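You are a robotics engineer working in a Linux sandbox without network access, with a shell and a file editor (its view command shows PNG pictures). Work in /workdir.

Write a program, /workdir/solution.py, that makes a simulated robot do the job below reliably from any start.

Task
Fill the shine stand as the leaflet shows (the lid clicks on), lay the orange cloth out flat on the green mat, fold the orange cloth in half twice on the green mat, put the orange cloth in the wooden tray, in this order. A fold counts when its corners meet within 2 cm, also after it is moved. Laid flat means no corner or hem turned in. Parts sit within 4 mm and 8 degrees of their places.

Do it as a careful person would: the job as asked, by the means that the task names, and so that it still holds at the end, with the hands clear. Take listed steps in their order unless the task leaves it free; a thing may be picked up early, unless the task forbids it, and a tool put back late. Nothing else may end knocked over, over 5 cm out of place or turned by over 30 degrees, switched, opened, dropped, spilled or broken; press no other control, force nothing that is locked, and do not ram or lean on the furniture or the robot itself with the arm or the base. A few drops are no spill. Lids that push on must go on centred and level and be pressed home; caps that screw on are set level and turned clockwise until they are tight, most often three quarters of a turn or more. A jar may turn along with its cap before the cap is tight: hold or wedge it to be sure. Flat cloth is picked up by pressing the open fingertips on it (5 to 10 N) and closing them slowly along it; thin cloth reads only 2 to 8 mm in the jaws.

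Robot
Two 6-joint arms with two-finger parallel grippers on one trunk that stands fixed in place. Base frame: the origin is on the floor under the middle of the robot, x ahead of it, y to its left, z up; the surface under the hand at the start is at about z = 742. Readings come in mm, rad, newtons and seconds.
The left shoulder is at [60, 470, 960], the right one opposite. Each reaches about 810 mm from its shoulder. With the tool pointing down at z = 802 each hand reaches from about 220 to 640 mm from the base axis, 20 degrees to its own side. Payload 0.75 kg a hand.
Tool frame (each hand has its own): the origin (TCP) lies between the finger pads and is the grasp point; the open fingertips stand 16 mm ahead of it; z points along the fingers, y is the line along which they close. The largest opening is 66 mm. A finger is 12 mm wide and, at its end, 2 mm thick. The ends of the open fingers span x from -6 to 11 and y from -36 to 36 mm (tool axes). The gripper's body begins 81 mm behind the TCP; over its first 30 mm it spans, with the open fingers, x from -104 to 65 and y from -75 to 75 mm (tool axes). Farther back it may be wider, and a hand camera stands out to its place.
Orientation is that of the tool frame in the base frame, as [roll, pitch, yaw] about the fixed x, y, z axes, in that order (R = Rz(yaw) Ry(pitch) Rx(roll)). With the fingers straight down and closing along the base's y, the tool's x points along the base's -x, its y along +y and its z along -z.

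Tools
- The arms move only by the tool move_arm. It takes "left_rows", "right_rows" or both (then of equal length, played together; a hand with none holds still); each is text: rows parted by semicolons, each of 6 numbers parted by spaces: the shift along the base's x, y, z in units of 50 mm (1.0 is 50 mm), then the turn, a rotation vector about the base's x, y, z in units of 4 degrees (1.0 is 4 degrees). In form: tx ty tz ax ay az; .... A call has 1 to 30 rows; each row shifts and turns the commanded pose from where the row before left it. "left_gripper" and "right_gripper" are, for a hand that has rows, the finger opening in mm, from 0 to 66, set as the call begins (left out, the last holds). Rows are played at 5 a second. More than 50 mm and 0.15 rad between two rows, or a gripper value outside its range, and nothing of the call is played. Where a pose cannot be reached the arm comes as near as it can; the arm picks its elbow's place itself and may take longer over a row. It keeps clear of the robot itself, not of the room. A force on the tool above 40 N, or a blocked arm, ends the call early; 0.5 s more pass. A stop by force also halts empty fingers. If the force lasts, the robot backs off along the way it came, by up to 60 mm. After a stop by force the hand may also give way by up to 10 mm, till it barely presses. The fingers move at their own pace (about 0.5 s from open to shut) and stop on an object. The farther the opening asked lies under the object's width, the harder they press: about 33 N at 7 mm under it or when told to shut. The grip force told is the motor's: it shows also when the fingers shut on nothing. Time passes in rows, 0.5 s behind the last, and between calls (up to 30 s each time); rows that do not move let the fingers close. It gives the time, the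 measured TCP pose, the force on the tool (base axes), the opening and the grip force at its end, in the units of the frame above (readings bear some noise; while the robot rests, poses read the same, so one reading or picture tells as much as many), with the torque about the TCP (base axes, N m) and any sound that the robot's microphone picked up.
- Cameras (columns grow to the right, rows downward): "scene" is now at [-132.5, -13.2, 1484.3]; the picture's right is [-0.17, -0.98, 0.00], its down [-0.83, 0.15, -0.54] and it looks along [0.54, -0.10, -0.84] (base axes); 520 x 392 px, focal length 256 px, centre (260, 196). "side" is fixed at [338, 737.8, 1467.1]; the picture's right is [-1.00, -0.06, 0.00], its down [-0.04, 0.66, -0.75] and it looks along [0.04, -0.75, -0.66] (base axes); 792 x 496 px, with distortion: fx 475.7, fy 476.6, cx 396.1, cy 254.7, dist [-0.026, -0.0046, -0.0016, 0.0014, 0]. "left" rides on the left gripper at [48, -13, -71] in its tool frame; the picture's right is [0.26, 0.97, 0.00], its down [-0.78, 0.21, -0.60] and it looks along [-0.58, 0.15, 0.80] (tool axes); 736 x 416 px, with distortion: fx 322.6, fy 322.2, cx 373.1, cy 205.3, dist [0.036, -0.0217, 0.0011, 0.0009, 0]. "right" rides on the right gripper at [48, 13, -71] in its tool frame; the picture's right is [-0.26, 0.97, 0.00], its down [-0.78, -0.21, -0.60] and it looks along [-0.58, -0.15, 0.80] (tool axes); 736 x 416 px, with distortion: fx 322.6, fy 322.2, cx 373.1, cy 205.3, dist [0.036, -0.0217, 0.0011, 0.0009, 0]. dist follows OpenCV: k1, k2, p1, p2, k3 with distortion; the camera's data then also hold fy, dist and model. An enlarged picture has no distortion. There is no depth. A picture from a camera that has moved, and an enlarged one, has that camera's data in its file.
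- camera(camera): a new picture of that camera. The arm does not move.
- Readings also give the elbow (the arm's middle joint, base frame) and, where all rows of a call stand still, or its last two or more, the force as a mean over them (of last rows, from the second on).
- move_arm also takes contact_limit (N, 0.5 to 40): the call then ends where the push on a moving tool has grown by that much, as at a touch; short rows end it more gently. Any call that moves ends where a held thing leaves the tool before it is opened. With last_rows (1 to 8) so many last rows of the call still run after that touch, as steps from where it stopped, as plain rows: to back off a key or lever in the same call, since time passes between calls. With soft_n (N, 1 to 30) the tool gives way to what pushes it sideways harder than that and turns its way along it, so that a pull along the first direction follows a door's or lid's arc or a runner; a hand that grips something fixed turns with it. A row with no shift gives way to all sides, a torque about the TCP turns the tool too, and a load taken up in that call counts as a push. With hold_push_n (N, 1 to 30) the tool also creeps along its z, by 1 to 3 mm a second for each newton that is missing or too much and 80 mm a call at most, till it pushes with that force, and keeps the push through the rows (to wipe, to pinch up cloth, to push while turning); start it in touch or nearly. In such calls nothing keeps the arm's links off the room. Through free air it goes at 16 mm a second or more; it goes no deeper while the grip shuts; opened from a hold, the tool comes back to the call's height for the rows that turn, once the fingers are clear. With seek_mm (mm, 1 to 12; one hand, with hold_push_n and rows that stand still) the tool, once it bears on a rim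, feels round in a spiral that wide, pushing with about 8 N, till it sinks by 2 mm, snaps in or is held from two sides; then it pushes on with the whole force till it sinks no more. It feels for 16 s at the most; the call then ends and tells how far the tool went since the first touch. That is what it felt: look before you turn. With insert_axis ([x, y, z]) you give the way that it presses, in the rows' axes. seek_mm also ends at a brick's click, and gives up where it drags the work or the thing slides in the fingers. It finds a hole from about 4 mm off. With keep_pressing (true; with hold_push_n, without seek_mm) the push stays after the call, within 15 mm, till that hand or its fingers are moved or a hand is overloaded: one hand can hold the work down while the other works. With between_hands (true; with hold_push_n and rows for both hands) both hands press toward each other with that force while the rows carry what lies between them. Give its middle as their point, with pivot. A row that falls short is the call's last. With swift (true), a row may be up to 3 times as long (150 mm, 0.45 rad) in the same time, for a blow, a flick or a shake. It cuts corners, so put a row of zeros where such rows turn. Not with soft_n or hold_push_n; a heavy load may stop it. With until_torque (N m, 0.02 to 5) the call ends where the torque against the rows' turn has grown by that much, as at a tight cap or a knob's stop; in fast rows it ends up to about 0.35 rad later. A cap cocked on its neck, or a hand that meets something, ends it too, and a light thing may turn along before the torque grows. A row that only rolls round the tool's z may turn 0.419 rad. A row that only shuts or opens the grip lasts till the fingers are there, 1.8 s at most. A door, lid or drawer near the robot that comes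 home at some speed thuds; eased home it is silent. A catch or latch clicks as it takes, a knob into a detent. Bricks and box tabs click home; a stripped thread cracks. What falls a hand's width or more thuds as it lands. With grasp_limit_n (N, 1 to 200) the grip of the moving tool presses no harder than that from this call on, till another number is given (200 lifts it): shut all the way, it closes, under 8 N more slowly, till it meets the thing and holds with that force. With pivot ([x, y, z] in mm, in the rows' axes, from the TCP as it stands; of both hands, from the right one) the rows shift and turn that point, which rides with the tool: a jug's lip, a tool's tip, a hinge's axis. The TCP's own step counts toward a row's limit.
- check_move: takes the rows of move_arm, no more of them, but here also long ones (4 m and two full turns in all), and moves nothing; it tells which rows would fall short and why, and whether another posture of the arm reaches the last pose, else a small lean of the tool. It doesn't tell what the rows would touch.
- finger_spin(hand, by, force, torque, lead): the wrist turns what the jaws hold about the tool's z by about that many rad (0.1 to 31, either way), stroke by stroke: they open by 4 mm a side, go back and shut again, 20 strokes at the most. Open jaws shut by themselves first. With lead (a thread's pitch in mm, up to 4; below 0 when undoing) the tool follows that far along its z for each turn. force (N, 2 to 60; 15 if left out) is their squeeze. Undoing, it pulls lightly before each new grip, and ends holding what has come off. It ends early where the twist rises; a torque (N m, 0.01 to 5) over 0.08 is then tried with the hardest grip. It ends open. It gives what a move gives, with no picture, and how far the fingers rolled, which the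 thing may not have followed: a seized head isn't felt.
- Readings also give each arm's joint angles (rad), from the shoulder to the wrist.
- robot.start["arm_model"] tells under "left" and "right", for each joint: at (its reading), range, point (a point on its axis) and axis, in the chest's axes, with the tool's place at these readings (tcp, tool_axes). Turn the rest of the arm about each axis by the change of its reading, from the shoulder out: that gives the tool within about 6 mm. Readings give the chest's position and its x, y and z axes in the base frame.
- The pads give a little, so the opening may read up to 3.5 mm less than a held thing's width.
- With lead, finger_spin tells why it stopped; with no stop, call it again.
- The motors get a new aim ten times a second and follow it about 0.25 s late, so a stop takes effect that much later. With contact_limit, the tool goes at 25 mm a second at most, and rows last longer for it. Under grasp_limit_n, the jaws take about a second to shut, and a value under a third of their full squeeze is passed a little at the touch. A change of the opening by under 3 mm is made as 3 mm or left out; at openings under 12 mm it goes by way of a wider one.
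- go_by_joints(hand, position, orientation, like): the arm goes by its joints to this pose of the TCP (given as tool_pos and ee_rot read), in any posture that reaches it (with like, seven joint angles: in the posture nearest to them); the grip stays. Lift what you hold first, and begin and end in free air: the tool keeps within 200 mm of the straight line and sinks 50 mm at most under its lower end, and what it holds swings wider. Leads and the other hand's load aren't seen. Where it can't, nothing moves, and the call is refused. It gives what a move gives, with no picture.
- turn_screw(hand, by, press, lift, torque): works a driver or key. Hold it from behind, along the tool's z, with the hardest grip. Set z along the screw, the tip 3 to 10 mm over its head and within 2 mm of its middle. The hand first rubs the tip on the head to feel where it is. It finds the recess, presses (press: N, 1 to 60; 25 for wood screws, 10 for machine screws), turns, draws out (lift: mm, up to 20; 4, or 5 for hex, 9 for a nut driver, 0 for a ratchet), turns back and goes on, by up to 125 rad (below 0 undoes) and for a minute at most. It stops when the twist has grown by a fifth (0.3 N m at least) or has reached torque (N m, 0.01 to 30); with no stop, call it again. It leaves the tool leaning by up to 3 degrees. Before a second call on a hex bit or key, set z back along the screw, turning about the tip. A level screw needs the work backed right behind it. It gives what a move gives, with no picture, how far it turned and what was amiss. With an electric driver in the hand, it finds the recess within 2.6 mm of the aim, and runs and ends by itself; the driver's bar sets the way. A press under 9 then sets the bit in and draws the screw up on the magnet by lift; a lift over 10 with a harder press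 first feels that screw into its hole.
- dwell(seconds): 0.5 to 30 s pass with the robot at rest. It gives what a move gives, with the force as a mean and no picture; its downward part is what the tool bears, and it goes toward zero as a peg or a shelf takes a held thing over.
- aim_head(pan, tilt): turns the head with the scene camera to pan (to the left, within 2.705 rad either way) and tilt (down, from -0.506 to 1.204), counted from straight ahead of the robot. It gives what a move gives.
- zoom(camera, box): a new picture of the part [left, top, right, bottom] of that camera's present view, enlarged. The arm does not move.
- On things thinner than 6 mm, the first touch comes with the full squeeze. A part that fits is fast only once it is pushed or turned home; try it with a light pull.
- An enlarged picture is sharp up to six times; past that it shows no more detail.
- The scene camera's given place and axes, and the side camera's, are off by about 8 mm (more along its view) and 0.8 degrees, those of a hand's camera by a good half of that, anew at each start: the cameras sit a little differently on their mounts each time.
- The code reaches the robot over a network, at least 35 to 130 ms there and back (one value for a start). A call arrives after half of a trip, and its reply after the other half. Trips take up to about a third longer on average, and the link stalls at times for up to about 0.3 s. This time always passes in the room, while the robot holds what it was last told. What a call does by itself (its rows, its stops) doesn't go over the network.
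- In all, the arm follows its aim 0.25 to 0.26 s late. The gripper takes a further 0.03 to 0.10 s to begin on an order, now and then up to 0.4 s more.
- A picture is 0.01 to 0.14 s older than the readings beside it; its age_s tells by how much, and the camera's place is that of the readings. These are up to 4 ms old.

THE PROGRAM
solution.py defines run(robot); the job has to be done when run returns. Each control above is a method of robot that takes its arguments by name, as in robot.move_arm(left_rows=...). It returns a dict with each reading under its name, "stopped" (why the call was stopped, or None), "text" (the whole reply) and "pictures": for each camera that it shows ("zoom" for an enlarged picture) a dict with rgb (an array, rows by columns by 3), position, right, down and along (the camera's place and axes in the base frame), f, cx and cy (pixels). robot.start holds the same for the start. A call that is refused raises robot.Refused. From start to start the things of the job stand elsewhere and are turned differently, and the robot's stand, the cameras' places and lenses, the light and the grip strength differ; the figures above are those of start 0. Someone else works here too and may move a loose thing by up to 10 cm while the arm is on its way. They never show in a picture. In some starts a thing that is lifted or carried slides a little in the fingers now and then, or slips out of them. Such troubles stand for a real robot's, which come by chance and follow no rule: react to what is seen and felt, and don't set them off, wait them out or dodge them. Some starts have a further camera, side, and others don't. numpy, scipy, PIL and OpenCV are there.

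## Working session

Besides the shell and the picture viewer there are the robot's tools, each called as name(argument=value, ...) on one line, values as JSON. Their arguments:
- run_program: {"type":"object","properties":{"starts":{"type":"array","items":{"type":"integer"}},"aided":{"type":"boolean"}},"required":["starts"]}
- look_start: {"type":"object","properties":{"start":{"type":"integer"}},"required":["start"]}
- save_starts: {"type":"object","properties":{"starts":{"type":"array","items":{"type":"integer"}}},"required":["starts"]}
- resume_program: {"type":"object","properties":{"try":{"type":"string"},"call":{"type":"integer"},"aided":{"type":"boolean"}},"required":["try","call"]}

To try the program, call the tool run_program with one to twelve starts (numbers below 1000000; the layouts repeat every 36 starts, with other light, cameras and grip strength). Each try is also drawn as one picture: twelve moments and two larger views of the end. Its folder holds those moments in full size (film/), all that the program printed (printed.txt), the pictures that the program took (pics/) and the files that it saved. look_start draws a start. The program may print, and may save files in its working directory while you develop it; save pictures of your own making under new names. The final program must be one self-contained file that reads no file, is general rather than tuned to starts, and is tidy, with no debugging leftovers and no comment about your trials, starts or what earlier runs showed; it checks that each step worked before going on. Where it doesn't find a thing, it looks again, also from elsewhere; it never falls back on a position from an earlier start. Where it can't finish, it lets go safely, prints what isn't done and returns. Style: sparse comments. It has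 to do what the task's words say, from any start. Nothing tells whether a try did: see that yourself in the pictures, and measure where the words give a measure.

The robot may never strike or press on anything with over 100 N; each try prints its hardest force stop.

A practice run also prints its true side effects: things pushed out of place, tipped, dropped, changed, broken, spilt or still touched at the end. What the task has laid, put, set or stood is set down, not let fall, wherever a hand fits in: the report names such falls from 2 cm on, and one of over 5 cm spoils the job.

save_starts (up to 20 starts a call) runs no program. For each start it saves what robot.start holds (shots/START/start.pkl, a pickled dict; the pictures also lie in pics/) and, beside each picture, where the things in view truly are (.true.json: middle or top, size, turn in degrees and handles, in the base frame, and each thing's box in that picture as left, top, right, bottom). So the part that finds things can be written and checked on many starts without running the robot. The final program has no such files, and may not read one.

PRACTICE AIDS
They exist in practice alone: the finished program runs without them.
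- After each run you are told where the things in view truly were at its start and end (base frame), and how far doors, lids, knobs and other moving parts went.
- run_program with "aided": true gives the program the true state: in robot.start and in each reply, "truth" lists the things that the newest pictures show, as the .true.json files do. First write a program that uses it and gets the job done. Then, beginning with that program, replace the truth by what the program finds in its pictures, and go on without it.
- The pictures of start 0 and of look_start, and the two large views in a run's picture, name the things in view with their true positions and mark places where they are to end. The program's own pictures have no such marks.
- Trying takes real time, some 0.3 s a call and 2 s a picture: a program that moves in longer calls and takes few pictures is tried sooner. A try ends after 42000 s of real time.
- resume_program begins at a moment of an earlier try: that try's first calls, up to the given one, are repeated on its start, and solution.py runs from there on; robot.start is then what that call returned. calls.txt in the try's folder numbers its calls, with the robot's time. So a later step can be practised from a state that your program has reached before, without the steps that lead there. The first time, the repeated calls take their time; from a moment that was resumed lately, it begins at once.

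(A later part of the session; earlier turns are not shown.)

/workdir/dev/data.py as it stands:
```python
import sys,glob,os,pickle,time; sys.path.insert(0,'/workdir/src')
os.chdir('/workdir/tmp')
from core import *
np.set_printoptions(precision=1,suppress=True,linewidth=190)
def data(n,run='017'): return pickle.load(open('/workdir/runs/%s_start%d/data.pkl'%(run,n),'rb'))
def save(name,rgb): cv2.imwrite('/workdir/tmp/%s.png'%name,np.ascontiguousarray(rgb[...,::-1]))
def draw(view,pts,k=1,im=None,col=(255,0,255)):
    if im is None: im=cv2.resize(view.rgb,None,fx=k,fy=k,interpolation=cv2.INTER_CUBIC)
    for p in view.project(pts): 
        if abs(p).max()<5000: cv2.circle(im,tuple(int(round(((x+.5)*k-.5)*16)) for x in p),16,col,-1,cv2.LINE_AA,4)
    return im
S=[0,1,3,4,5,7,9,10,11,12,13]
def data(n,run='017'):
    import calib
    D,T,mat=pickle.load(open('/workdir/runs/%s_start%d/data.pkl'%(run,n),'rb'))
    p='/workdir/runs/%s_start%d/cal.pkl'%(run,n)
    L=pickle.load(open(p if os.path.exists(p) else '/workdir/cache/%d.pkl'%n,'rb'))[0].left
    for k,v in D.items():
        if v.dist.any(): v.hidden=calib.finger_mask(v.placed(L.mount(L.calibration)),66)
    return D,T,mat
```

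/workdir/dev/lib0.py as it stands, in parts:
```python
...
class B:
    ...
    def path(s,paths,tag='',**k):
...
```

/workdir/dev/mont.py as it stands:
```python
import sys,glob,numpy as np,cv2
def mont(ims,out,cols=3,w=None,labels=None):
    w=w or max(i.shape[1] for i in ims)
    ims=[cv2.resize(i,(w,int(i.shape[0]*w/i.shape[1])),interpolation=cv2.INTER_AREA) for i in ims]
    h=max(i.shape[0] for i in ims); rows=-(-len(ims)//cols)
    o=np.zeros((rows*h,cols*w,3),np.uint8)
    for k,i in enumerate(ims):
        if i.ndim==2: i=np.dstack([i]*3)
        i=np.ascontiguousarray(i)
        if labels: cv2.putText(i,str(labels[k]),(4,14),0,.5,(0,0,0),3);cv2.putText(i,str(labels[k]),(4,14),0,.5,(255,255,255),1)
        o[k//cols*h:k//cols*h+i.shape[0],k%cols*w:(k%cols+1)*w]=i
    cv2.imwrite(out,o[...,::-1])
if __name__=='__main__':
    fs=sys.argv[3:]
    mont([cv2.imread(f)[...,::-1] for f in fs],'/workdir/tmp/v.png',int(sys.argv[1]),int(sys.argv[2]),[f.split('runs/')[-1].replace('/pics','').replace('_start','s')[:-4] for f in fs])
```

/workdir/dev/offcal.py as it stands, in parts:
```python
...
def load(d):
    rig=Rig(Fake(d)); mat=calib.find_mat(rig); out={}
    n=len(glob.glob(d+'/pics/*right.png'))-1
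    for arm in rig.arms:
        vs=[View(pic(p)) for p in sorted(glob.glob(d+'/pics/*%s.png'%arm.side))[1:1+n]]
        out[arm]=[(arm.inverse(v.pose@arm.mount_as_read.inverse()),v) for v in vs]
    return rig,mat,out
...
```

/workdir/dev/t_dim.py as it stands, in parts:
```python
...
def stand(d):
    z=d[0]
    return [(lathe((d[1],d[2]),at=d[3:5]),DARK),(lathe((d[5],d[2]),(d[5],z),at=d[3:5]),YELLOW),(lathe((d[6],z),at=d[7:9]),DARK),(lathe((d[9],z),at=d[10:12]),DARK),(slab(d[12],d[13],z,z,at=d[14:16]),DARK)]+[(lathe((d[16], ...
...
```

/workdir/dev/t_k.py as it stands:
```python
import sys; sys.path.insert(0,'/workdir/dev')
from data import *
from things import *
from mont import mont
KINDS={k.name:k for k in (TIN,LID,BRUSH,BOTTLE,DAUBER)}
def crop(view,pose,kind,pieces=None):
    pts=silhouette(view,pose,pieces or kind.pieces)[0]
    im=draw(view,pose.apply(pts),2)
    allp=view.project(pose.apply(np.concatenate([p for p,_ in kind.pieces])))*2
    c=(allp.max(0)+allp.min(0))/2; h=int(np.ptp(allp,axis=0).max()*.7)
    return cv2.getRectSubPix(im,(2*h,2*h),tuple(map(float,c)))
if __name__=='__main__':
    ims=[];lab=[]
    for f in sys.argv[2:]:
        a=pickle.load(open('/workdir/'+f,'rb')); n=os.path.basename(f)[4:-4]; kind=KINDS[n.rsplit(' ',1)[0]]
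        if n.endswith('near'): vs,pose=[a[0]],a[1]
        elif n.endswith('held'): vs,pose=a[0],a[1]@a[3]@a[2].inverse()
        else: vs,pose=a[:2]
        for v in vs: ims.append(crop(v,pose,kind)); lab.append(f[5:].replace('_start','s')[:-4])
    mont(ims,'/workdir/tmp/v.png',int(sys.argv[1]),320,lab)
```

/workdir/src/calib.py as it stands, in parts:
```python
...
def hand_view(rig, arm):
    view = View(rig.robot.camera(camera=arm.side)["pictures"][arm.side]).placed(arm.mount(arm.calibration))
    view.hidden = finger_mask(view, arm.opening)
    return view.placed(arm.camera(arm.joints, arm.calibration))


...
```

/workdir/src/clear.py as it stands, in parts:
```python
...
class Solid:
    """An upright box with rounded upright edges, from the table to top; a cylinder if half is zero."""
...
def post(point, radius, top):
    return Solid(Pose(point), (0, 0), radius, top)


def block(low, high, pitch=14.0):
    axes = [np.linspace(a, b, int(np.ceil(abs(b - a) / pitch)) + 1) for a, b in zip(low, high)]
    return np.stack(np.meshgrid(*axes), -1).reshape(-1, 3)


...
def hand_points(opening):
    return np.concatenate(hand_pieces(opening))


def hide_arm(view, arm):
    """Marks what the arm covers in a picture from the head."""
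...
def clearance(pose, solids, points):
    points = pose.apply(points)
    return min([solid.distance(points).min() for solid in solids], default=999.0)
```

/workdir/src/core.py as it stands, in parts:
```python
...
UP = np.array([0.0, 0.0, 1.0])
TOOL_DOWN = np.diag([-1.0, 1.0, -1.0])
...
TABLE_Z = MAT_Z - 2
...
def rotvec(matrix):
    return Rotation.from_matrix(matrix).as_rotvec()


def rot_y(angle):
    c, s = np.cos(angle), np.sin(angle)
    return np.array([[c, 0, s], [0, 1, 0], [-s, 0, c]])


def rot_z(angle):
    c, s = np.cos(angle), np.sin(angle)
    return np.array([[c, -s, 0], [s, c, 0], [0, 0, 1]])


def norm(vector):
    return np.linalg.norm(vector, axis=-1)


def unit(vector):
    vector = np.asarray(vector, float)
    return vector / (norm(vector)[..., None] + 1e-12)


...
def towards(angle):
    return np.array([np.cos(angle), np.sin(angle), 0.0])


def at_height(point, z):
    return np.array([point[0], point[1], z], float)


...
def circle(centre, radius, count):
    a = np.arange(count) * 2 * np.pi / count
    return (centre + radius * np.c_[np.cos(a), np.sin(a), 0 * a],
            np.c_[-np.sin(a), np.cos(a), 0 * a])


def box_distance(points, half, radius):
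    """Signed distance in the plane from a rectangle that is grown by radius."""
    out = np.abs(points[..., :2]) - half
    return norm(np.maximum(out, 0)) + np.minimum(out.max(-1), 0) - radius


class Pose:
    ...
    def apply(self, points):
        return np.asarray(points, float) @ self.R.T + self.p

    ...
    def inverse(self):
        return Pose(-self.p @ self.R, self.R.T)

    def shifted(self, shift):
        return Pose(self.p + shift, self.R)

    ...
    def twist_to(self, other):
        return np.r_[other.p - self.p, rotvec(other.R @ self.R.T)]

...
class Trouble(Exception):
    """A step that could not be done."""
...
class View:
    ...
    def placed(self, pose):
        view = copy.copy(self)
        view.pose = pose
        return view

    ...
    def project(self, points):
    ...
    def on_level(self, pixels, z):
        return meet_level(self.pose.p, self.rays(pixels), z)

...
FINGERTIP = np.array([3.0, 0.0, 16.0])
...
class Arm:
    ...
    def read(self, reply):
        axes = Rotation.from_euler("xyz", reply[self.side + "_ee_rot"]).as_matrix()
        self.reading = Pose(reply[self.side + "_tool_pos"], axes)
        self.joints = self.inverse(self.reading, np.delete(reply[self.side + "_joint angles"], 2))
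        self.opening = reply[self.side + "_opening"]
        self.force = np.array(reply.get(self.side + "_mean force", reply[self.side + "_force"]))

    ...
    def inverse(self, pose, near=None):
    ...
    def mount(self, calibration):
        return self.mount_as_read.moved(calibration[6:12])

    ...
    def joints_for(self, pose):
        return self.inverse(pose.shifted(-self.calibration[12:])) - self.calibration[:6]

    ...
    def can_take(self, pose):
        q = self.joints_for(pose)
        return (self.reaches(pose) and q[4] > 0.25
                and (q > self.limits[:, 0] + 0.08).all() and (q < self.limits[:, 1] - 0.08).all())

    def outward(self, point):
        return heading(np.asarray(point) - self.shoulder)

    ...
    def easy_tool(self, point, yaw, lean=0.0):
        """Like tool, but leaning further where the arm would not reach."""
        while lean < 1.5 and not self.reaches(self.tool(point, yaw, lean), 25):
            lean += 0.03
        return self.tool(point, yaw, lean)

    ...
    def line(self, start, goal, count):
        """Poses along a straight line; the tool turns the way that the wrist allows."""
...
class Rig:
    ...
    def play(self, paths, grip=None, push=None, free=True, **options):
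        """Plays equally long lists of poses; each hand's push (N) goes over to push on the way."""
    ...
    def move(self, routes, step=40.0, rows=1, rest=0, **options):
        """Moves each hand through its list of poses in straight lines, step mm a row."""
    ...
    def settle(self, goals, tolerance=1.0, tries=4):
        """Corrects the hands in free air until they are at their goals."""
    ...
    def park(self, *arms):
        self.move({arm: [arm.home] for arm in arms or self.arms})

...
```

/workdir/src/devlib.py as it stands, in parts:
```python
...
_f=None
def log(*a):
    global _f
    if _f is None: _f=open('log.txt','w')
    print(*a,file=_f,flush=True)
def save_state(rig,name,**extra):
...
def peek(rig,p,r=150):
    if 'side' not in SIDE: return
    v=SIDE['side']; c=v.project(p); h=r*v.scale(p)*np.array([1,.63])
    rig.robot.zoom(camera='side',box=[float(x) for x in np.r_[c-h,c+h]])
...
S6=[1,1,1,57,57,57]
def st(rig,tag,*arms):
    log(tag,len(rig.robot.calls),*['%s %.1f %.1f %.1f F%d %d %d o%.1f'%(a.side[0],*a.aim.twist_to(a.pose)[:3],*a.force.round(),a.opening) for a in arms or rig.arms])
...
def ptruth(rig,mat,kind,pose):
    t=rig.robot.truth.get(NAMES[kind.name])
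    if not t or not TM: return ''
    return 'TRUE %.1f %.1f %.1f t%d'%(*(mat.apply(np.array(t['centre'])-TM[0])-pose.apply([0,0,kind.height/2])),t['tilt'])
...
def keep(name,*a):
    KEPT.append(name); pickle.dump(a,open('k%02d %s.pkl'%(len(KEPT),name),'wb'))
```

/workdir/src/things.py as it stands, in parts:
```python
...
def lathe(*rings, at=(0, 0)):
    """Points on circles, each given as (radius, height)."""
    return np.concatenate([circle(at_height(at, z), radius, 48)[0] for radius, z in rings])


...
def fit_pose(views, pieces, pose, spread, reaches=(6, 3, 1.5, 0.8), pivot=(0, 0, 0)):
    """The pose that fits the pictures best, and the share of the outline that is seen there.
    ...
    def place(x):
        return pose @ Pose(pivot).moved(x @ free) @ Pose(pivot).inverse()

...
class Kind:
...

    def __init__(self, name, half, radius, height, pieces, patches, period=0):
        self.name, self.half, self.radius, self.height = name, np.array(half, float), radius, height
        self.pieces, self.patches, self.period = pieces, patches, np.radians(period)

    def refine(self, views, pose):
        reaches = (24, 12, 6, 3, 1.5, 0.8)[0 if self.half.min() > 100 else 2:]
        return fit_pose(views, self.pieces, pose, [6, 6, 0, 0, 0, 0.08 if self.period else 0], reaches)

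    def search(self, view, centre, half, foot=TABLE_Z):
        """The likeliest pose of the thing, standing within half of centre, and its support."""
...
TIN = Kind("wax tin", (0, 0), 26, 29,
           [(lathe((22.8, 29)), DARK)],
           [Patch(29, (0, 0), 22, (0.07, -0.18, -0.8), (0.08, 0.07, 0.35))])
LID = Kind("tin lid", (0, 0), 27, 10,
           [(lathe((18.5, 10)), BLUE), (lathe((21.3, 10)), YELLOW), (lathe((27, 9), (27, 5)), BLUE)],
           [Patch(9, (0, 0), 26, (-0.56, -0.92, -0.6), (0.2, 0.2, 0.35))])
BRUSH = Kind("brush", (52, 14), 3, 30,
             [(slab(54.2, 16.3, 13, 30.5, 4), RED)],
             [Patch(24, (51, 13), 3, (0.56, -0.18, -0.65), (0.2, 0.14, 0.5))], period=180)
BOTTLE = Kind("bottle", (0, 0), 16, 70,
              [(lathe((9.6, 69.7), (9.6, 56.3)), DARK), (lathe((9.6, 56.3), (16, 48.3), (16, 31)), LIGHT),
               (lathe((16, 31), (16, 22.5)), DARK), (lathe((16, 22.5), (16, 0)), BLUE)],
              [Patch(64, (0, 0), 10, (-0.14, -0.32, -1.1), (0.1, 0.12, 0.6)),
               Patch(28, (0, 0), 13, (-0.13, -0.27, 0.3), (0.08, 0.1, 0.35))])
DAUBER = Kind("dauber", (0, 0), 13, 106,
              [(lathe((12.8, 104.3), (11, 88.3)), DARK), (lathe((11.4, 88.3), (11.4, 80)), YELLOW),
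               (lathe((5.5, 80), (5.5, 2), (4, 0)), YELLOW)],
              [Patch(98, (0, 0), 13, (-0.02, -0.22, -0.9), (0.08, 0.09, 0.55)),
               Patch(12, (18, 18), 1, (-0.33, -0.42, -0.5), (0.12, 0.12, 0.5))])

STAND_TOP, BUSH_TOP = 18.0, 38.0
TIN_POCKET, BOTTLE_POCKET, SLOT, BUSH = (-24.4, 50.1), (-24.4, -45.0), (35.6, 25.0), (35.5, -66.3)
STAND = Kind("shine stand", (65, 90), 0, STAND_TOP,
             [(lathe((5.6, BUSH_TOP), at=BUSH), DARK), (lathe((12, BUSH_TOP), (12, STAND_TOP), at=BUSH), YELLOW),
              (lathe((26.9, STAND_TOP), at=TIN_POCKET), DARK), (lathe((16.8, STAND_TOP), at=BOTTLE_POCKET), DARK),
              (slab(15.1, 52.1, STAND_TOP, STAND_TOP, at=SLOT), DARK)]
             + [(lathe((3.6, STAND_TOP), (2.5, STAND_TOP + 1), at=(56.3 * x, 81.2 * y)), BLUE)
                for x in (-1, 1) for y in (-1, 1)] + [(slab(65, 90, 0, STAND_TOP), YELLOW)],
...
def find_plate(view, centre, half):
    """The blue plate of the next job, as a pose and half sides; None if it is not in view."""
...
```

```bash
cd /workdir; for n in 6 9; do sed -n '1,14p' runs/023_start$n/log.txt | cut -c1-200; done; echo; for d in runs/023_*; do echo "${d#runs/023_}: $(sed -n '/plan brush/,/plan bottle/p' $d/log.txt | grep -E 'plan brush|near|in hand|rim|stir|seated|placed' | head -8 | sed 's/ o[0-9.]*$//; s/  */ /g; s/ [0-9]* l / /' | tr '\n' '|')"; done;  for d in runs/023_*; do echo "${d#runs/023_}: $(sed -n '/plan dauber/,$p' $d/log.txt | grep -E 'placed')"; done; python3 - <<'E'
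import pickle,numpy as np
s=pickle.load(open('/workdir/shots/0/start.pkl','rb')); print(s['arm_model']['left']['range'])
E
```

```text
  survey [1.0, 1.0, 1.0, 0.99, 0.73]
plate [-40.3 617.   -2. ] [ 97. 149.] 1.5707963267948966
  survey [1.0, 1.0, 1.0, 0.99, 0.69]
plan wax tin 16.8 [  0.  -45.  -29.8]
  near 25 0.51 [-1.1  0.   0. ] TRUE 0.1 -1.5 1.5 t3
  down 18 l 0.4 -0.1 0.5 F0 0 2 o65.9
  shut 19 l -1.0 0.5 0.0 F0 1 6 o51.0
STOPPED 21 stopped in row 5 (left hand): the held thing left the tool; the commanded pose is now the measured one
  survey [1.0, 0.99, 1.0, 0.99, 0.72]
plan wax tin 16.8 [  0.  -45.  -29.8]
  near 32 0.49 [-1.2 -0.2  0. ] TRUE -0.3 -0.7 1.5 t3
  down 28 l 0.3 1.1 0.3 F0 -1 2 o65.9
  shut 29 l -0.9 1.4 -1.4 F-1 2 4 o51.3
  in hand 1.0 [ 0.6 -0.  -2.4] [ 2.5 -1.8  0. ] TRUE 1.5 -0.0 -1.0 t3
  survey [1.0, 1.0, 1.0, 0.91, 0.7]
plate [-41.1 616.   -2. ] [150.4  97.2] 0.03771796352819634
  survey [1.0, 1.0, 1.0, 0.91, 0.69]
plan wax tin 16.8 [  0.  -30.  -13.6]
  near 13 0.7 [-0.3  0.6  0. ] TRUE 0.3 -1.3 -0.5 t0
  down 20 l -0.3 -0.9 -0.1 F-2 1 2 o66.0
  shut 21 l 0.5 -0.3 -0.6 F0 1 4 o51.0
STOPPED 23 stopped in row 5 (left hand): the held thing left the tool; the commanded pose is now the measured one
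  survey [1.0, 1.0, 0.98, 0.91, 0.68]
plan wax tin 16.5 [  0.    0.  -13.6]
  near 14 0.55 [-0.1  0.3  0. ] TRUE 0.0 -0.7 -0.5 t0
  down 31 l 1.2 0.1 -0.7 F0 0 2 o66.0
  shut 32 l 1.1 0.1 -1.2 F2 0 4 o51.1
  in hand 1.0 [-0.   0.  -0.5] [-0.1 -0.8  0. ] TRUE -0.6 -0.3 -1.0 t1

start1: plan brush 9.7 [-28. -50.6 -90. ]| near 19 0.51 [-1.1 -0.1 0. ] TRUE 1.0 -0.4 1.0 t1| in hand 0.73 [ 0.3 -0.5 -1.2] [0.1 0.4 0. ] TRUE 0.7 -0.5 0.4 t1| rim 0.6 -0.4 -0.2 F1 -2 1| seated -0.6 -0.6 0.3 F-5 4 4| placed 0.78 [-0.6 -0.5 0.2] [ 0.1 0.4 -0.8] TRUE 0.3 -1.1 0.0 t0|
start10: plan brush 8.9 [-28. -80.8 -90.4]| near 15 0.57 [-0.1 -0.5 0. ] TRUE 0.4 0.1 0.0 t0| in hand 0.98 [ 1. -0.4 -0.9] [-1.5 0.5 -0.8] TRUE -0.9 -0.7 -0.7 t0| rim -0.7 0.3 4.5 F-9 5 6| stir -0.1 0.8 -2.8 F4 -3 -5| seated -0.1 0.3 1.4 F1 -2 6| placed 0.78 [-0.2 -0. -0.1] [-0.1 0.9 0.7] TRUE -0.2 0.7 0.0 t0|
start11: plan brush 7.5 [-22. -82.7 -89.5]| near 10 0.58 [1.1 0.3 0. ] TRUE -1.0 -0.6 0.0 t0| in hand 0.9 [-0.4 0.4 -0.2] [-1.8 -1.1 0.1] TRUE -0.9 -0.1 0.1 t0| rim 0.3 0.7 -0.9 F-4 4 2| seated 0.4 0.0 0.2 F3 0 6| placed 0.75 [-1.6 -0.4 0.7] [0.3 1.3 0.4] TRUE -1.1 -0.2 0.0 t0|
start12: plan brush -5.2 [ 34. 69.9 -90.2]| near 32 0.67 [-0.4 -0.6 0. ] TRUE 0.5 0.1 0.0 t0| in hand 0.94 [ 0.2 -0.3 2.3] [0.3 0.7 0.1] TRUE 0.6 -0.6 -0.8 t1| rim -0.9 0.3 1.5 F-9 3 4| seated 0.2 0.1 5.0 F-6 4 10| in hand 0.82 [-1.5 -0.2 -1.3] [ 3.1 -6.5 -1.7] TRUE 2.3 -0.4 -0.3 t5| rim -1.1 -1.1 0.6 F-1 -1 2| seated -1.0 -0.9 2.6 F-10 4 8|
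start13: plan brush 2.7 [ 16. 19.9 -89.8]| near 49 0.0 [0. 0. 0.] TRUE -15.7 49.1 0.0 t0|plan brush 2.7 [ 16. 20.7 -89.8]| near 46 0.68 [-0.8 0.2 0. ] TRUE 1.3 -0.3 0.0 t0| in hand 1.0 [-0.6 -0.5 -0.7] [-0.7 1. -0.3] TRUE 0.6 -0.8 -0.9 t1| rim 1.9 -1.6 4.4 F-9 3 5| stir 2.4 -1.0 4.5 F5 -2 0| stir 0.1 0.5 -3.4 F12 -5 -3|
start2: plan brush 8.5 [-22. -93.5 -90.4]| near 13 0.54 [0.1 0.1 0. ] TRUE -0.2 -0.7 0.0 t0| in hand 0.88 [ 0.1 0. -0.7] [ 0. -0.2 -0.2] TRUE 0.1 -0.5 -0.6 t0| rim 0.2 -0.8 -0.2 F1 0 2| seated -0.9 0.2 0.1 F0 0 6| placed 0.73 [-1.6 -1.2 1.1] [ 0. 1.5 -0.2] TRUE -0.8 -1.5 0.0 t0|
start3: plan brush 7.9 [-22. -81.5 -90.7]| near 15 0.48 [0.6 0.3 0. ] TRUE -0.9 -0.6 0.0 t0| in hand 0.78 [0. 0.4 0.9] [-0.2 -1.3 0.2] TRUE -0.9 -0.5 0.1 t0| rim 1.7 -0.3 3.6 F0 -1 6| stir -0.2 0.2 0.2 F10 -7 -1| seated -0.2 1.0 3.8 F-6 3 10| in hand 0.76 [ 0.9 -0.9 -1.5] [ 0.1 -5.6 -0.2] TRUE 0.9 -0.4 -0.3 t6| rim 0.9 -0.9 4.7 F-7 3 6|
start4: plan brush 8.8 [-22. -93.6 -90.3]| near 48 0.57 [1.2 1. 0. ] TRUE -0.6 -0.9 0.0 t0| in hand 0.88 [0.1 0.3 0.7] [-0.1 -0.5 0.6] TRUE -0.7 -0.6 0.6 t1| rim 0.2 -0.4 1.6 F0 0 2| stir -0.3 -0.3 0.4 F12 -6 -4| seated -0.8 1.3 0.5 F-5 4 5| placed 0.74 [-0.7 0.4 0.3] [0.4 1. 0. ] TRUE -0.2 0.8 0.0 t0|
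start5: plan brush 1.4 [ 16. -63.8 -89.6]| near 29 0.52 [ 1.5 -1.5 0. ] TRUE -2.1 1.5 1.0 t1| in hand 0.87 [ 2.1 -0.3 -2. ] [-3. -0.4 -0. ] TRUE -0.7 -1.0 -2.0 t2| rim 1.2 -0.3 1.1 F7 -2 8| seated 1.4 -0.4 6.7 F0 1 14| in hand 0.83 [-0. -0. -0.3] [ 0.1 -4.3 1. ] TRUE 0.1 0.1 -1.2 t6| rim -1.5 0.4 2.8 F2 0 14| stir 0.0 0.0 0.0 F-10 5 1|
start6: plan brush 9.2 [-28. -40. -89.8]| near 23 0.58 [-0.3 0.4 0. ] TRUE 1.2 0.1 0.0 t0| in hand 0.89 [ 1. -0.5 -0.4] [0.1 0.1 0.1] TRUE -0.2 -0.9 -1.1 t1| rim 0.7 -0.7 3.3 F0 0 4| stir 1.0 0.0 1.3 F10 -6 -1| seated 1.5 0.2 4.9 F6 -4 12| in hand 0.88 [ 0.3 0. -0.4] [ 0.1 -5.6 0.1] TRUE -0.1 -0.6 -0.8 t6| rim 1.1 -1.1 3.9 F-8 6 4|
start8: plan brush 4.8 [ 8. -67.7 -89.2]| near 12 0.61 [0.5 1.1 0. ] TRUE 0.5 -0.9 0.0 t0| in hand 0.96 [-0.5 -0.4 -1.5] [-0. 1.1 0.1] TRUE 0.6 -0.6 -0.5 t1| rim -1.3 1.1 -1.6 F-5 4 3| seated -0.1 0.4 0.9 F-5 2 4| placed 0.85 [ 0.6 0.4 -0.5] [-0.8 0.7 -0.9] TRUE 0.8 -0.1 0.0 t0|
start9: plan brush 7.9 [-22. -92.5 -88.6]| near 15 0.46 [ 0.7 -4.3 0. ] TRUE -1.0 4.1 0.0 t0| in hand 0.75 [ 4.2 -0.6 1.8] [-0.1 0.7 -0.5] TRUE -0.1 -0.1 -0.4 t1| rim 0.4 -1.2 3.8 F-7 3 7| stir 2.5 -0.9 4.1 F9 -6 2| stir 2.7 -0.9 4.0 F7 -7 2| stir -1.3 -0.1 -4.0 F10 -6 -3| seated -0.3 0.0 -0.0 F-6 4 7|
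start1:   placed 0.44 [-2.8 -2.   0.9] [-3.1  3.   0. ] TRUE 0.2 0.2 0.0 t0
start10:   placed 0.5 [-1.5 -0.  -0.7] [-0.1  4.1  0. ] TRUE -0.2 -0.0 0.0 t0
start11:   placed 0.46 [-6.  -1.2  0.4] [-1.9  6.1  0. ] TRUE -1.2 0.1 0.0 t0
start12:   placed 0.7 [ 1.1 -0.4 -1. ] [ 0.1 -0.6  0. ] TRUE -0.3 -0.9 0.0 t0
start13:   placed 0.36 [-1.8  0.   2.2] [ 0.9 -0.2  0. ] TRUE -1.7 0.7 0.0 t1
start2:   placed 0.44 [-5.5 -1.1  0.4] [-2.7  4.5 -0. ] TRUE -0.8 -0.2 0.0 t2
start3:   placed 0.37 [-6.1 -1.   1.4] [-1.6  6.2  0. ] TRUE -0.6 0.1 0.0 t0
start4:   placed 0.47 [-4.8 -1.3  0.4] [-0.9  6.6 -0. ] TRUE -0.4 0.1 0.0 t1
start5: 
start6: 
start8:   placed 0.63 [ 0.4  0.4 -0.8] [ 0.3 -0.9 -0. ] TRUE -1.1 0.2 0.0 t0
start9:   placed 0.49 [ 2.4 -0.1 -0.5] [ 1.   2.5 -0. ] TRUE 1.5 -0.9 0.0 t3
[[-3.05433, 3.05433], [-1.81514, 1.22173], [0.0, 0.0], [0.03491, 3.10669], [-3.05433, 3.05433], [-1.8326, 2.19911], [-3.05433, 3.05433]]
```

```bash
cd /workdir; ls runs/023_start5/pics | tr '\n' ' '; ls runs/023_start6/pics | tr '\n' ' '; python3 dev/t_k.py 4 "$(ls runs/023_start5/k*brush\ near* | head -1)" "$(ls runs/023_start6/k*brush\ near* | head -1)" "$(ls runs/023_start5/k*brush\ held* | head -1)" "$(ls runs/023_start6/k*brush\ held* | head -1)" runs/023_start{2,3,4}/k*dauber\ placed*
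```

```text
000_left.json 000_left.png 000_right.json 000_right.png 000_scene.json 000_scene.png 000_side.json 000_side.png 006_zoom.json 006_zoom.png 007_side.json 007_side.png 008_zoom.json 008_zoom.png 009_zoom.json 009_zoom.png 012_left.json 012_left.png 014_left.json 014_left.png 017_zoom.json 017_zoom.png 020_left.json 020_left.png 029_left.json 029_left.png 030_zoom.json 030_zoom.png 042_left.json 042_left.png 045_zoom.json 045_zoom.png 046_zoom.json 046_zoom.png 049_left.json 049_left.png 051_zoom.json 051_zoom.png 054_left.json 054_left.png 063_left.json 063_left.png 064_zoom.json 064_zoom.png 085_left.json 085_left.png 088_zoom.json 088_zoom.png 089_zoom.json 089_zoom.png 092_left.json 092_left.png 099_left.json 099_left.png 100_zoom.json 100_zoom.png 105_zoom.json 105_zoom.png 108_left.json 108_left.png 109_zoom.json 109_zoom.png 122_zoom.json 122_zoom.png 124_left.json 124_left.png 125_zoom.json 125_zoom.png 140_zoom.json 140_zoom.png 142_left.json 142_left.png 143_zoom.json 143_zoom.png 157_zoom.json 157_zoom.png 163_left.json 163_left.png 165_zoom.json 165_zoom.png 166_zoom.json 166_zoom.png 169_left.json 169_left.png 171_zoom.json 171_zoom.png 174_left.json 174_left.png 180_zoom.json 180_zoom.png 181_zoom.json 181_zoom.png 000_left.json 000_left.png 000_right.json 000_right.png 000_scene.json 000_scene.png 000_side.json 000_side.png 006_zoom.json 006_zoom.png 007_side.json 007_side.png 008_zoom.json 008_zoom.png 009_zoom.json 009_zoom.png 012_left.json 012_left.png 014_left.json 014_left.png 017_zoom.json 017_zoom.png 020_left.json 020_left.png 029_zoom.json 029_zoom.png 032_left.json 032_left.png 039_left.json 039_left.png 040_zoom.json 040_zoom.png 051_left.json 051_left.png 053_zoom.json 053_zoom.png 054_zoom.json 054_zoom.png 058_left.json 058_left.png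 067_left.json 067_left.png 068_zoom.json 068_zoom.png 088_left.json 088_left.png 090_zoom.json 090_zoom.png 091_zoom.json 091_zoom.png 094_left.json 094_left.png 103_left.json 103_left.png 104_zoom.json 104_zoom.png 114_zoom.json 114_zoom.png 116_left.json 116_left.png 117_zoom.json 117_zoom.png 126_zoom.json 126_zoom.png 128_left.json 128_left.png 129_zoom.json 129_zoom.png 148_zoom.json 148_zoom.png 152_left.json 152_left.png 153_zoom.json 153_zoom.png 172_zoom.json 172_zoom.png 178_left.json 178_left.png 181_zoom.json 181_zoom.png 182_zoom.json 182_zoom.png 184_left.json 184_left.png 186_zoom.json 186_zoom.png 189_left.json 189_left.png 196_zoom.json 196_zoom.png 199_left.json 199_left.png 201_zoom.json 201_zoom.png 
```

View /workdir/tmp/v.png

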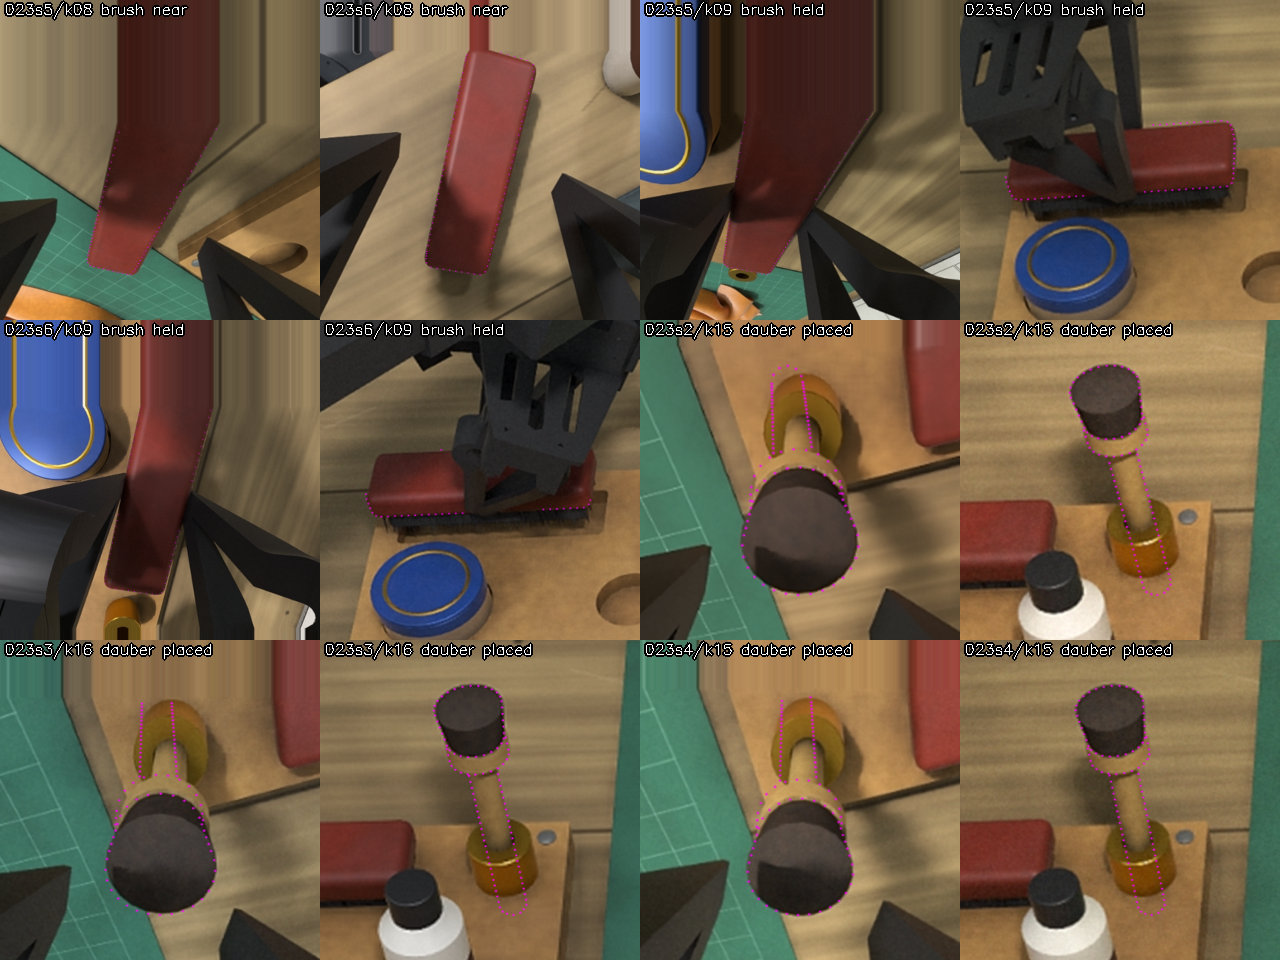

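```bash
cd /workdir
cat > src/fill.py <<'E'
from devlib import *
from calib import *
from things import *
from clear import *

# ---------------------------------------------------------------- filling the stand

POCKET_FLOOR, HOLDER_TOP, LID_SEAT = 8.0, 28.0, 21.0
PAD = np.array([2.5, 0.0, 10.0])
ROBOT_BASE = Solid(Pose([-140, 0, 0]), (300, 700), 0, 860)


class Part:
    """A loose part: where the fingertips take it, and its seat and the rim round that on the stand."""

    def __init__(self, kind, width, tip_z, spot, seat_z, rim_z, foot=TABLE_Z):
        self.kind, self.width, self.tip_z, self.foot = kind, width, tip_z, foot
        self.seat, self.depth = at_height(spot, seat_z), rim_z - seat_z
        self.rise = kind.height - tip_z + 14
        self.pose = self.doubted = None
        half = kind.half + kind.radius
        self.points = (block(np.r_[-half, 0], np.r_[half, kind.height], 10) if kind.period
                       else lathe((kind.radius, 0), (kind.radius, kind.height))[::3])

    @property
    def solid(self):
        return Solid(self.pose, self.kind.half, self.kind.radius, self.pose.p[2] + self.kind.height)

    def grip(self, yaw, tilt, shift):
        """The tool's pose in the part's frame."""
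        axes = rot_z(yaw) @ rot_y(-tilt) @ TOOL_DOWN
        height = self.tip_z + 6 * np.cos(tilt) + 6 * abs(np.sin(tilt))
        return Pose(height * UP + shift * towards(yaw) - axes @ PAD, axes)


class Filling:
    def __init__(self, rig, mat):
        self.rig, self.mat, self.arm = rig, mat, rig.left
        self.tin = Part(TIN, 52, 13, TIN_POCKET, POCKET_FLOOR, STAND_TOP)
        self.lid = Part(LID, 54, 2, TIN_POCKET, POCKET_FLOOR + LID_SEAT, POCKET_FLOOR + TIN.height)
        self.brush = Part(BRUSH, 34, 15, SLOT, POCKET_FLOOR, STAND_TOP)
        self.bottle = Part(BOTTLE, 31, 28, BOTTLE_POCKET, POCKET_FLOOR, STAND_TOP)
        self.dauber = Part(DAUBER, 24, 82, BUSH, POCKET_FLOOR, BUSH_TOP, foot=TABLE_Z + 4)
        self.parts = [self.tin, self.lid, self.brush, self.bottle, self.dauber]
        self.middle = mat.apply([-40, 340, 0])
        self.stand, self.fixed = None, [ROBOT_BASE]

    def solids(self, but=None):
        return self.fixed + [part.solid for part in self.parts if part is not but and part.pose]

    def look(self, point, yaw, distance=190.0):
        """A picture from the hand with point in the clear space beyond the fingertips."""
        arm = self.arm
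        pose = arm.easy_tool(point + distance * UP, yaw)
        for _ in range(4):
            camera = pose @ arm.mount(arm.calibration)
            pose = arm.easy_tool(pose.p + point - camera.apply(distance * unit([0, -0.25, 1])), yaw)
            pose = arm.easy_tool(at_height(pose.p, max(pose.p[2], TABLE_Z + 145)), yaw)
        self.rig.move({arm: [pose]}, grip=66, rest=3)
        return hand_view(self.rig, arm)

    def head_view(self, point, radius):
        view = self.rig.head_view(point, radius)
        hide_arm(view, self.arm)
        return view

    def outlooks(self):
        """Views of the stand's surroundings, each with the half sides of what to search in it."""
        yield self.head_view(self.middle + 20 * UP, 330), (260, 280)
        yield self.head_view(self.middle + 20 * UP, 450), (330, 400)
        for shift in ((-90, -70, 0), (-90, 80, 0), (70, 80, 0), (70, -70, 0)):
            view = self.look(self.middle + shift, self.arm.outward(self.middle + shift), 260)
            self.rig.park(self.arm)
            yield view, (330, 400)

    def locate(self, part, view, half):
        """Finds a loose part on the table or on top of the stand."""
        pose, support = part.kind.search(view, self.middle, half, part.foot)
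        if pose:
            top = view.project(pose.p + part.kind.height * UP)
            raised = view.on_level(top, TABLE_Z + STAND_TOP + part.kind.height)
            if box_distance(self.stand.local(raised), STAND.half, 0) < 0:
                pose, support = part.kind.search(view, raised, (90, 90), TABLE_Z + STAND_TOP)
        log('   ', part.kind.name, round(support, 2), end='')  # DEV
        if support > part.kind.enough:
            part.pose = pose
        return support > part.kind.enough

    def survey(self, first):
        """Looks for the parts from first on."""
        for view, half in self.outlooks():
            found = [self.locate(part, view, half) for part in self.parts[self.parts.index(first):]]
            log()  # DEV
            if found[0]:
                return view
            keep('lost', view)  # DEV
        raise Trouble("the %s was not found" % first.kind.name)

    def find_stand(self):
        for view, half in self.outlooks():
            self.stand, support = STAND.search(view, self.middle, half)
            if support > STAND.enough:
                break
        else:
            raise Trouble("the shine stand was not found")
        plate = find_plate(view, self.middle, (300, 400))
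        self.survey(self.dauber)
        out = self.arm.outward(self.stand.p)
        views = [self.look(self.stand.p + STAND_TOP * UP, out + turn) for turn in (-0.9, 0.4)]
        self.rig.park(self.arm)
        pose, support = STAND.refine(views, self.stand)
        log('stand', round(support, 2), self.mat.local(self.stand.p), self.mat.local(pose.p), round((pose.yaw - self.mat.yaw) * 57, 2))  # DEV
        if support > STAND.enough:
            self.stand = pose
        self.fixed += [Solid(self.stand, STAND.half, 0, TABLE_Z + STAND_TOP),
                       post(self.stand.apply(at_height(BUSH, 0)), 12, TABLE_Z + BUSH_TOP),
                       Solid(Pose(self.dauber.pose.p, self.mat.R), (20, 20), 0, TABLE_Z + HOLDER_TOP + 2)]
        if plate:
            self.fixed += [Solid(*plate, 1, TABLE_Z + 9), Solid(plate[0], plate[1] - 15, 0, TABLE_Z + 28)]

    def goal(self, part):
        if part is self.lid:
            return Pose(self.tin.pose.p + LID_SEAT * UP)
        return self.stand @ Pose(part.seat, rot_z(np.pi / 2))

    def plan(self, part):
        """The grip and the part's pose in its seat that leave the hand most room."""
        arm, goal, solids = self.arm, self.goal(part), self.solids(part)
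        turns = np.radians(np.arange(0, 360, 180 if part.kind.period else 15))
        wide, narrow = hand_points(min(66, part.width + 14)), hand_points(min(66, part.width + 8))

        def merit(tool, points, others):
            if not (arm.can_take(tool) and arm.can_take(tool.shifted(45 * UP))):
                return -np.inf
            q = arm.joints_for(tool)
            strain = 0.5 * q[5] ** 2 + 2 * q[3] ** 2 + 25 * max(0, q[1] - 0.85)
            return min(clearance(tool, others, points), 12) - strain

        best = (-np.inf,)
        for shift in (0, 12, -12) if part.kind.period else (0,):
            for tilt in np.radians([0, 8, -8, 16, -16, 22, -22, 28, -28, 34, -34, 40, -40, 48, 56]):
                grips = [part.grip(turn, tilt, shift) for turn in turns]
                taking = np.array([merit(part.pose @ grip, wide, solids) for grip in grips])
                setting = np.array([merit(goal @ grip, narrow, solids[:1] + solids[2:]) for grip in grips])
                score = (min(taking.max(), setting.max()) + 0.2 * (taking.max() + setting.max())
                         - 8 * abs(tilt) - 0.05 * abs(shift))
                if score > best[0]:
                    best = score, grips[taking.argmax()], turns[setting.argmax()] - turns[taking.argmax()]
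                    chosen = np.round([score, taking.max(), setting.max(), shift, tilt * 57.3])  # DEV
        if best[0] == -np.inf:
            raise Trouble("the %s is out of reach" % part.kind.name)
        log('plan', part.kind.name, chosen)  # DEV
        return best[1], goal @ Pose(np.zeros(3), rot_z(best[2]))

    def travel(self, goal, points, solids, **options):
        """Goes to goal at the lowest height at which points, in the tool's frame, pass over everything."""
        arm = self.arm
        for lift in range(0, 160, 8):
            ends = [Pose(at_height(pose.p, max(arm.aim.p[2], goal.p[2]) + lift), pose.R) for pose in (arm.aim, goal)]
            if min(clearance(pose, solids, points) for pose in arm.line(*ends, 24)) > 9:
                break
        return self.rig.move({arm: ends + [goal]}, step=30, rest=3, **options)

    def withdraw(self, rise):
        arm = self.arm
        top = at_height(arm.aim.p, max(arm.aim.p[2] + rise + 10, TABLE_Z + 160))
        if not self.rig.move({arm: [arm.aim.shifted(rise * UP), arm.easy_tool(top, arm.aim.yaw), arm.home]}, free=False):
            self.rig.move({arm: [arm.easy_tool(top, arm.aim.yaw), arm.home]})

    def holds(self, part):
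        return abs(self.arm.opening - part.width) < 5

    def take(self, part):
        """Grips the part; returns the grip and the part's pose in its seat, or None."""
        rig, arm = self.rig, self.arm
        overview = self.survey(part)
        grip, goal = self.plan(part)
        expected, opening = part.pose, min(66, part.width + 14)
        if not self.travel((expected @ grip).shifted(part.rise * UP), hand_points(66), self.solids(), grip=66):
            return None
        view = hand_view(rig, arm)
        turn = 0.03 if part.kind.period else 0
        pose, support = fit_pose([view], part.kind.pieces, expected, [1, 1, 1, 0, 0, turn])
        log('  near', round(support, 2), pose.p - expected.p, ptruth(rig, self.mat, part.kind, pose))  # DEV
        keep(part.kind.name + ' near', view, pose)  # DEV
        if support < 0.45 or norm(expected.twist_to(pose) * [1, 1, 1, 0, 0, 60]) > 5:
            # It has been moved, or it lies askew: that shows if it is found in the same place again.
            again = part.doubted is not None and norm(part.doubted - expected.p) < 3
            part.doubted = expected.p
            if not again:
                return None
            pose, support = fit_pose([view, overview], part.kind.pieces, expected, [5, 5, 5, 0.15, 0.15, 3 * turn],
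                                     (12, 8, 5, 3, 1.5))
            log('  askew', round(support, 2), expected.twist_to(pose) * S6, ptruth(rig, self.mat, part.kind, pose))  # DEV
        if support > 0.45:
            part.pose = pose
        tool = part.pose @ grip
        rig.move({arm: [tool.shifted((part.rise - 8) * UP)]}, grip=opening)
        rig.settle({arm: tool.shifted((part.rise - 9) * UP)}, 1.5, 2)
        if rig.move({arm: [tool]}, step=8, rest=1) and arm.pose.p[2] < tool.p[2] + 4:
            rig.move({arm: [tool]}, grip=0, grasp_limit_n=25, free=False)
            st(rig, '  shut', arm)  # DEV
            if self.holds(part):
                grip = part.pose.inverse() @ arm.pose
                return grip.shifted(-grip.R[:, 1] * (grip.p @ grip.R[:, 1])), goal
            rig.move({arm: [tool]}, grip=opening, free=False)
        return None

    def in_hand(self, part, grip):
        """Where the tool is on the held part, as the hand and the head see it."""
        arm = self.arm
        middle = arm.pose.apply(grip.local(part.kind.height / 2 * UP))
        views = [hand_view(self.rig, arm), self.head_view(middle, 140)]
        local = [view.placed(arm.pose.inverse() @ view.pose) for view in views]
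        pieces = [(grip.local(points), tint) for points, tint in part.kind.pieces]
        slip, support = max((fit_pose(local, pieces, Pose(np.zeros(3)), [3, 0.5, 2, 0.005, 0.06, 0.005], reaches, PAD)
                             for reaches in ((3, 1.5, 0.8), (6, 3, 1.5, 0.8), (14, 9, 6, 3, 1.5, 0.8))),
                            key=lambda fit: fit[1])
        log('  in hand', round(support, 2), slip.apply(PAD) - PAD, np.degrees(rotvec(slip.R)), ptruth(self.rig, self.mat, part.kind, arm.pose @ slip @ grip.inverse()))  # DEV
        keep(part.kind.name + ' held', views, arm.pose, grip, slip)  # DEV
        return grip @ slip.inverse() if support > 0.3 else grip

    def insert(self, tool, depth):
        """Lowers the held part by depth past a rim, stirring where it catches."""
        rig, arm = self.rig, self.arm
        rig.move({arm: [tool.shifted((depth + 4) * UP)]}, step=5, rest=1)
        rig.settle({arm: tool.shifted((depth + 3) * UP)}, 0.8, 3)
        height, radii = depth, [4.5, 4.5, 3.5, 3.5, 2.5, 1.5]
        while radii and arm.opening > 5:
            level = tool.shifted(max(height - 4.5, -1.5) * UP)
            rig.move({arm: [level]}, step=2.5, rest=1, free=False)
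            st(rig, '  down %.1f' % (arm.pose.p[2] - tool.p[2]), arm)  # DEV
            if arm.pose.p[2] < tool.p[2] + 2.5:
                return True
            if arm.pose.p[2] > level.p[2] + 2:
                rig.play({arm: [level.shifted(point) for point in circle(np.zeros(3), radii.pop(), 8)[0]] + [level]}, push=-UP)
                st(rig, '  stir', arm)  # DEV
            height = min(height, arm.pose.p[2] - tool.p[2])
            if height < depth - 7:
                height = 0
        return False

    def carry(self, part, grip, goal, depth):
        """Brings the held part into a seat of that depth; returns the last grip and whether it sank home."""
        rig, arm = self.rig, self.arm
        rig.move({arm: [arm.aim.shifted((36 if part is self.dauber else 12) * UP)]}, step=8, free=False)
        for _ in range(3):
            points = np.r_[hand_points(part.width), grip.local(part.points)]
            if self.holds(part):
                self.travel((goal @ grip).shifted((depth + 12) * UP), points, self.solids(part))
            if not self.holds(part):
                break
            grip = self.in_hand(part, grip)
            if self.insert(goal @ grip, depth):
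                return grip, True
            peek(rig, goal.p + 25 * UP, 90)  # DEV
        return grip, False

    def press_lid(self, snaps):
        """Presses on the lid with the shut fingertips until it clicks."""
        rig, arm = self.rig, self.arm
        top = self.lid.pose.p + LID.height * UP
        tool = arm.easy_tool(top, arm.outward(top))
        tool = tool.shifted(-tool.R @ FINGERTIP)
        rig.move({arm: [tool.shifted(12 * UP)]}, grip=0, rest=3)
        rig.move({arm: [tool.shifted(1.5 * UP)]}, step=3, free=False)
        for force in (8, 16, 23, 29, 34, 38):
            if not rig.move({arm: [arm.aim]}, rows=3, rest=1, push=-force * UP) or rig.snaps > snaps:
                break
        st(rig, '  pressed %d' % force, arm)  # DEV
        rig.move({arm: [tool.shifted(3 * UP), tool.shifted(25 * UP)]}, rows=3, free=False)
        rig.move({arm: [arm.aim]}, grip=66, rest=2, free=False)

    def sits(self, part, goal, views):
        """Whether the pictures show the part in its seat."""
        if part is self.dauber:
            pose, support = fit_pose(views, DAUBER.pieces[:1], goal, [0, 0, 1.5, 0.05, 0.05, 0], (9, 5, 3, 1.5))
        else:
            pose, support = fit_pose(views, part.kind.pieces, goal, [1.5, 1.5, 1.5, 0.02, 0.02, 0.02 * bool(part.kind.period)])
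        middle = part.kind.height / 2 * UP
        log('  placed', round(support, 2), pose.apply(middle) - goal.apply(middle), goal.twist_to(pose)[3:] * 57, ptruth(self.rig, self.mat, part.kind, goal))  # DEV
        keep(part.kind.name + ' placed', views, pose)  # DEV
        part.pose = Pose(at_height(pose.apply(middle), goal.p[2]), goal.R)
        return support > 0.3 and norm(pose.apply(middle) - goal.apply(middle)) < 4.5 and norm(goal.twist_to(pose)[3:]) < 0.09

    def put(self, part):
        rig, arm = self.rig, self.arm
        taken = self.take(part)
        if not taken:
            self.withdraw(part.rise)
            return False
        (grip, goal), snaps = taken, rig.snaps
        grip, home = self.carry(part, grip, goal, part.depth)
        if self.holds(part) and not home:
            self.carry(part, grip, part.pose, TABLE_Z + HOLDER_TOP - part.foot if part is self.dauber else 3)
        if self.holds(part):
            rig.move({arm: [arm.pose]}, rows=2, push=-2 * UP)
            rig.move({arm: [arm.aim]}, grip=min(66, part.width + 10), free=False)
        rig.move({arm: [arm.aim.shifted(part.rise * UP)]}, step=12, rest=3, free=False)
        if home and part is self.lid:
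            part.pose = goal
            self.press_lid(snaps)
            home = rig.snaps > snaps
        view = hand_view(rig, arm)
        self.withdraw(20)
        return home and self.sits(part, goal, [view, self.head_view(goal.p + 30 * UP, 140)])
E
python3 - <<'E'
p='/workdir/src/things.py'; s=open(p).read()
s=s.replace("pieces, patches, period=0):","pieces, patches, period=0, enough=0.55):")
s=s.replace("self.pieces, self.patches, self.period = pieces, patches, np.radians(period)","self.pieces, self.patches, self.period, self.enough = pieces, patches, np.radians(period), enough")
s=s.replace("(0.08, 0.07, 0.35))])","(0.08, 0.07, 0.35))], enough=0.62)")
s=s.replace("(0.12, 0.12, 0.5))])","(0.12, 0.12, 0.5))], enough=0.48)")
open(p,'w').write(s)
p='/workdir/src/devlib.py'; s=open(p).read()
s=s.replace("def log(*a):","def log(*a,**k):").replace("file=_f,flush=True)","file=_f,flush=True,**k)")
open(p,'w').write(s)
E
cat > dev/sum.sh <<'E'
#!/bin/bash
for d in $(ls -dv /workdir/runs/$1_*); do echo "${d##*_start}: $(grep -E 'ALL|TROUBLE|STOPPED|REFUSED|TEXT|RESULT' $d/log.txt | grep -v snap | sed 's/stopped in row//; s/; the commanded.*//; s/, approached as far.*(row/ (row/' | cut -c1-${2:-90} | head -8 | tr '\n' '|') $(grep -A20 Traceback $d/printed.txt | tail -3)"; done
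E
chmod +x dev/sum.sh; cd tmp && python3 -c "
import sys; sys.path.insert(0,'/workdir/src'); import fill"
```

```text
(no output)
```

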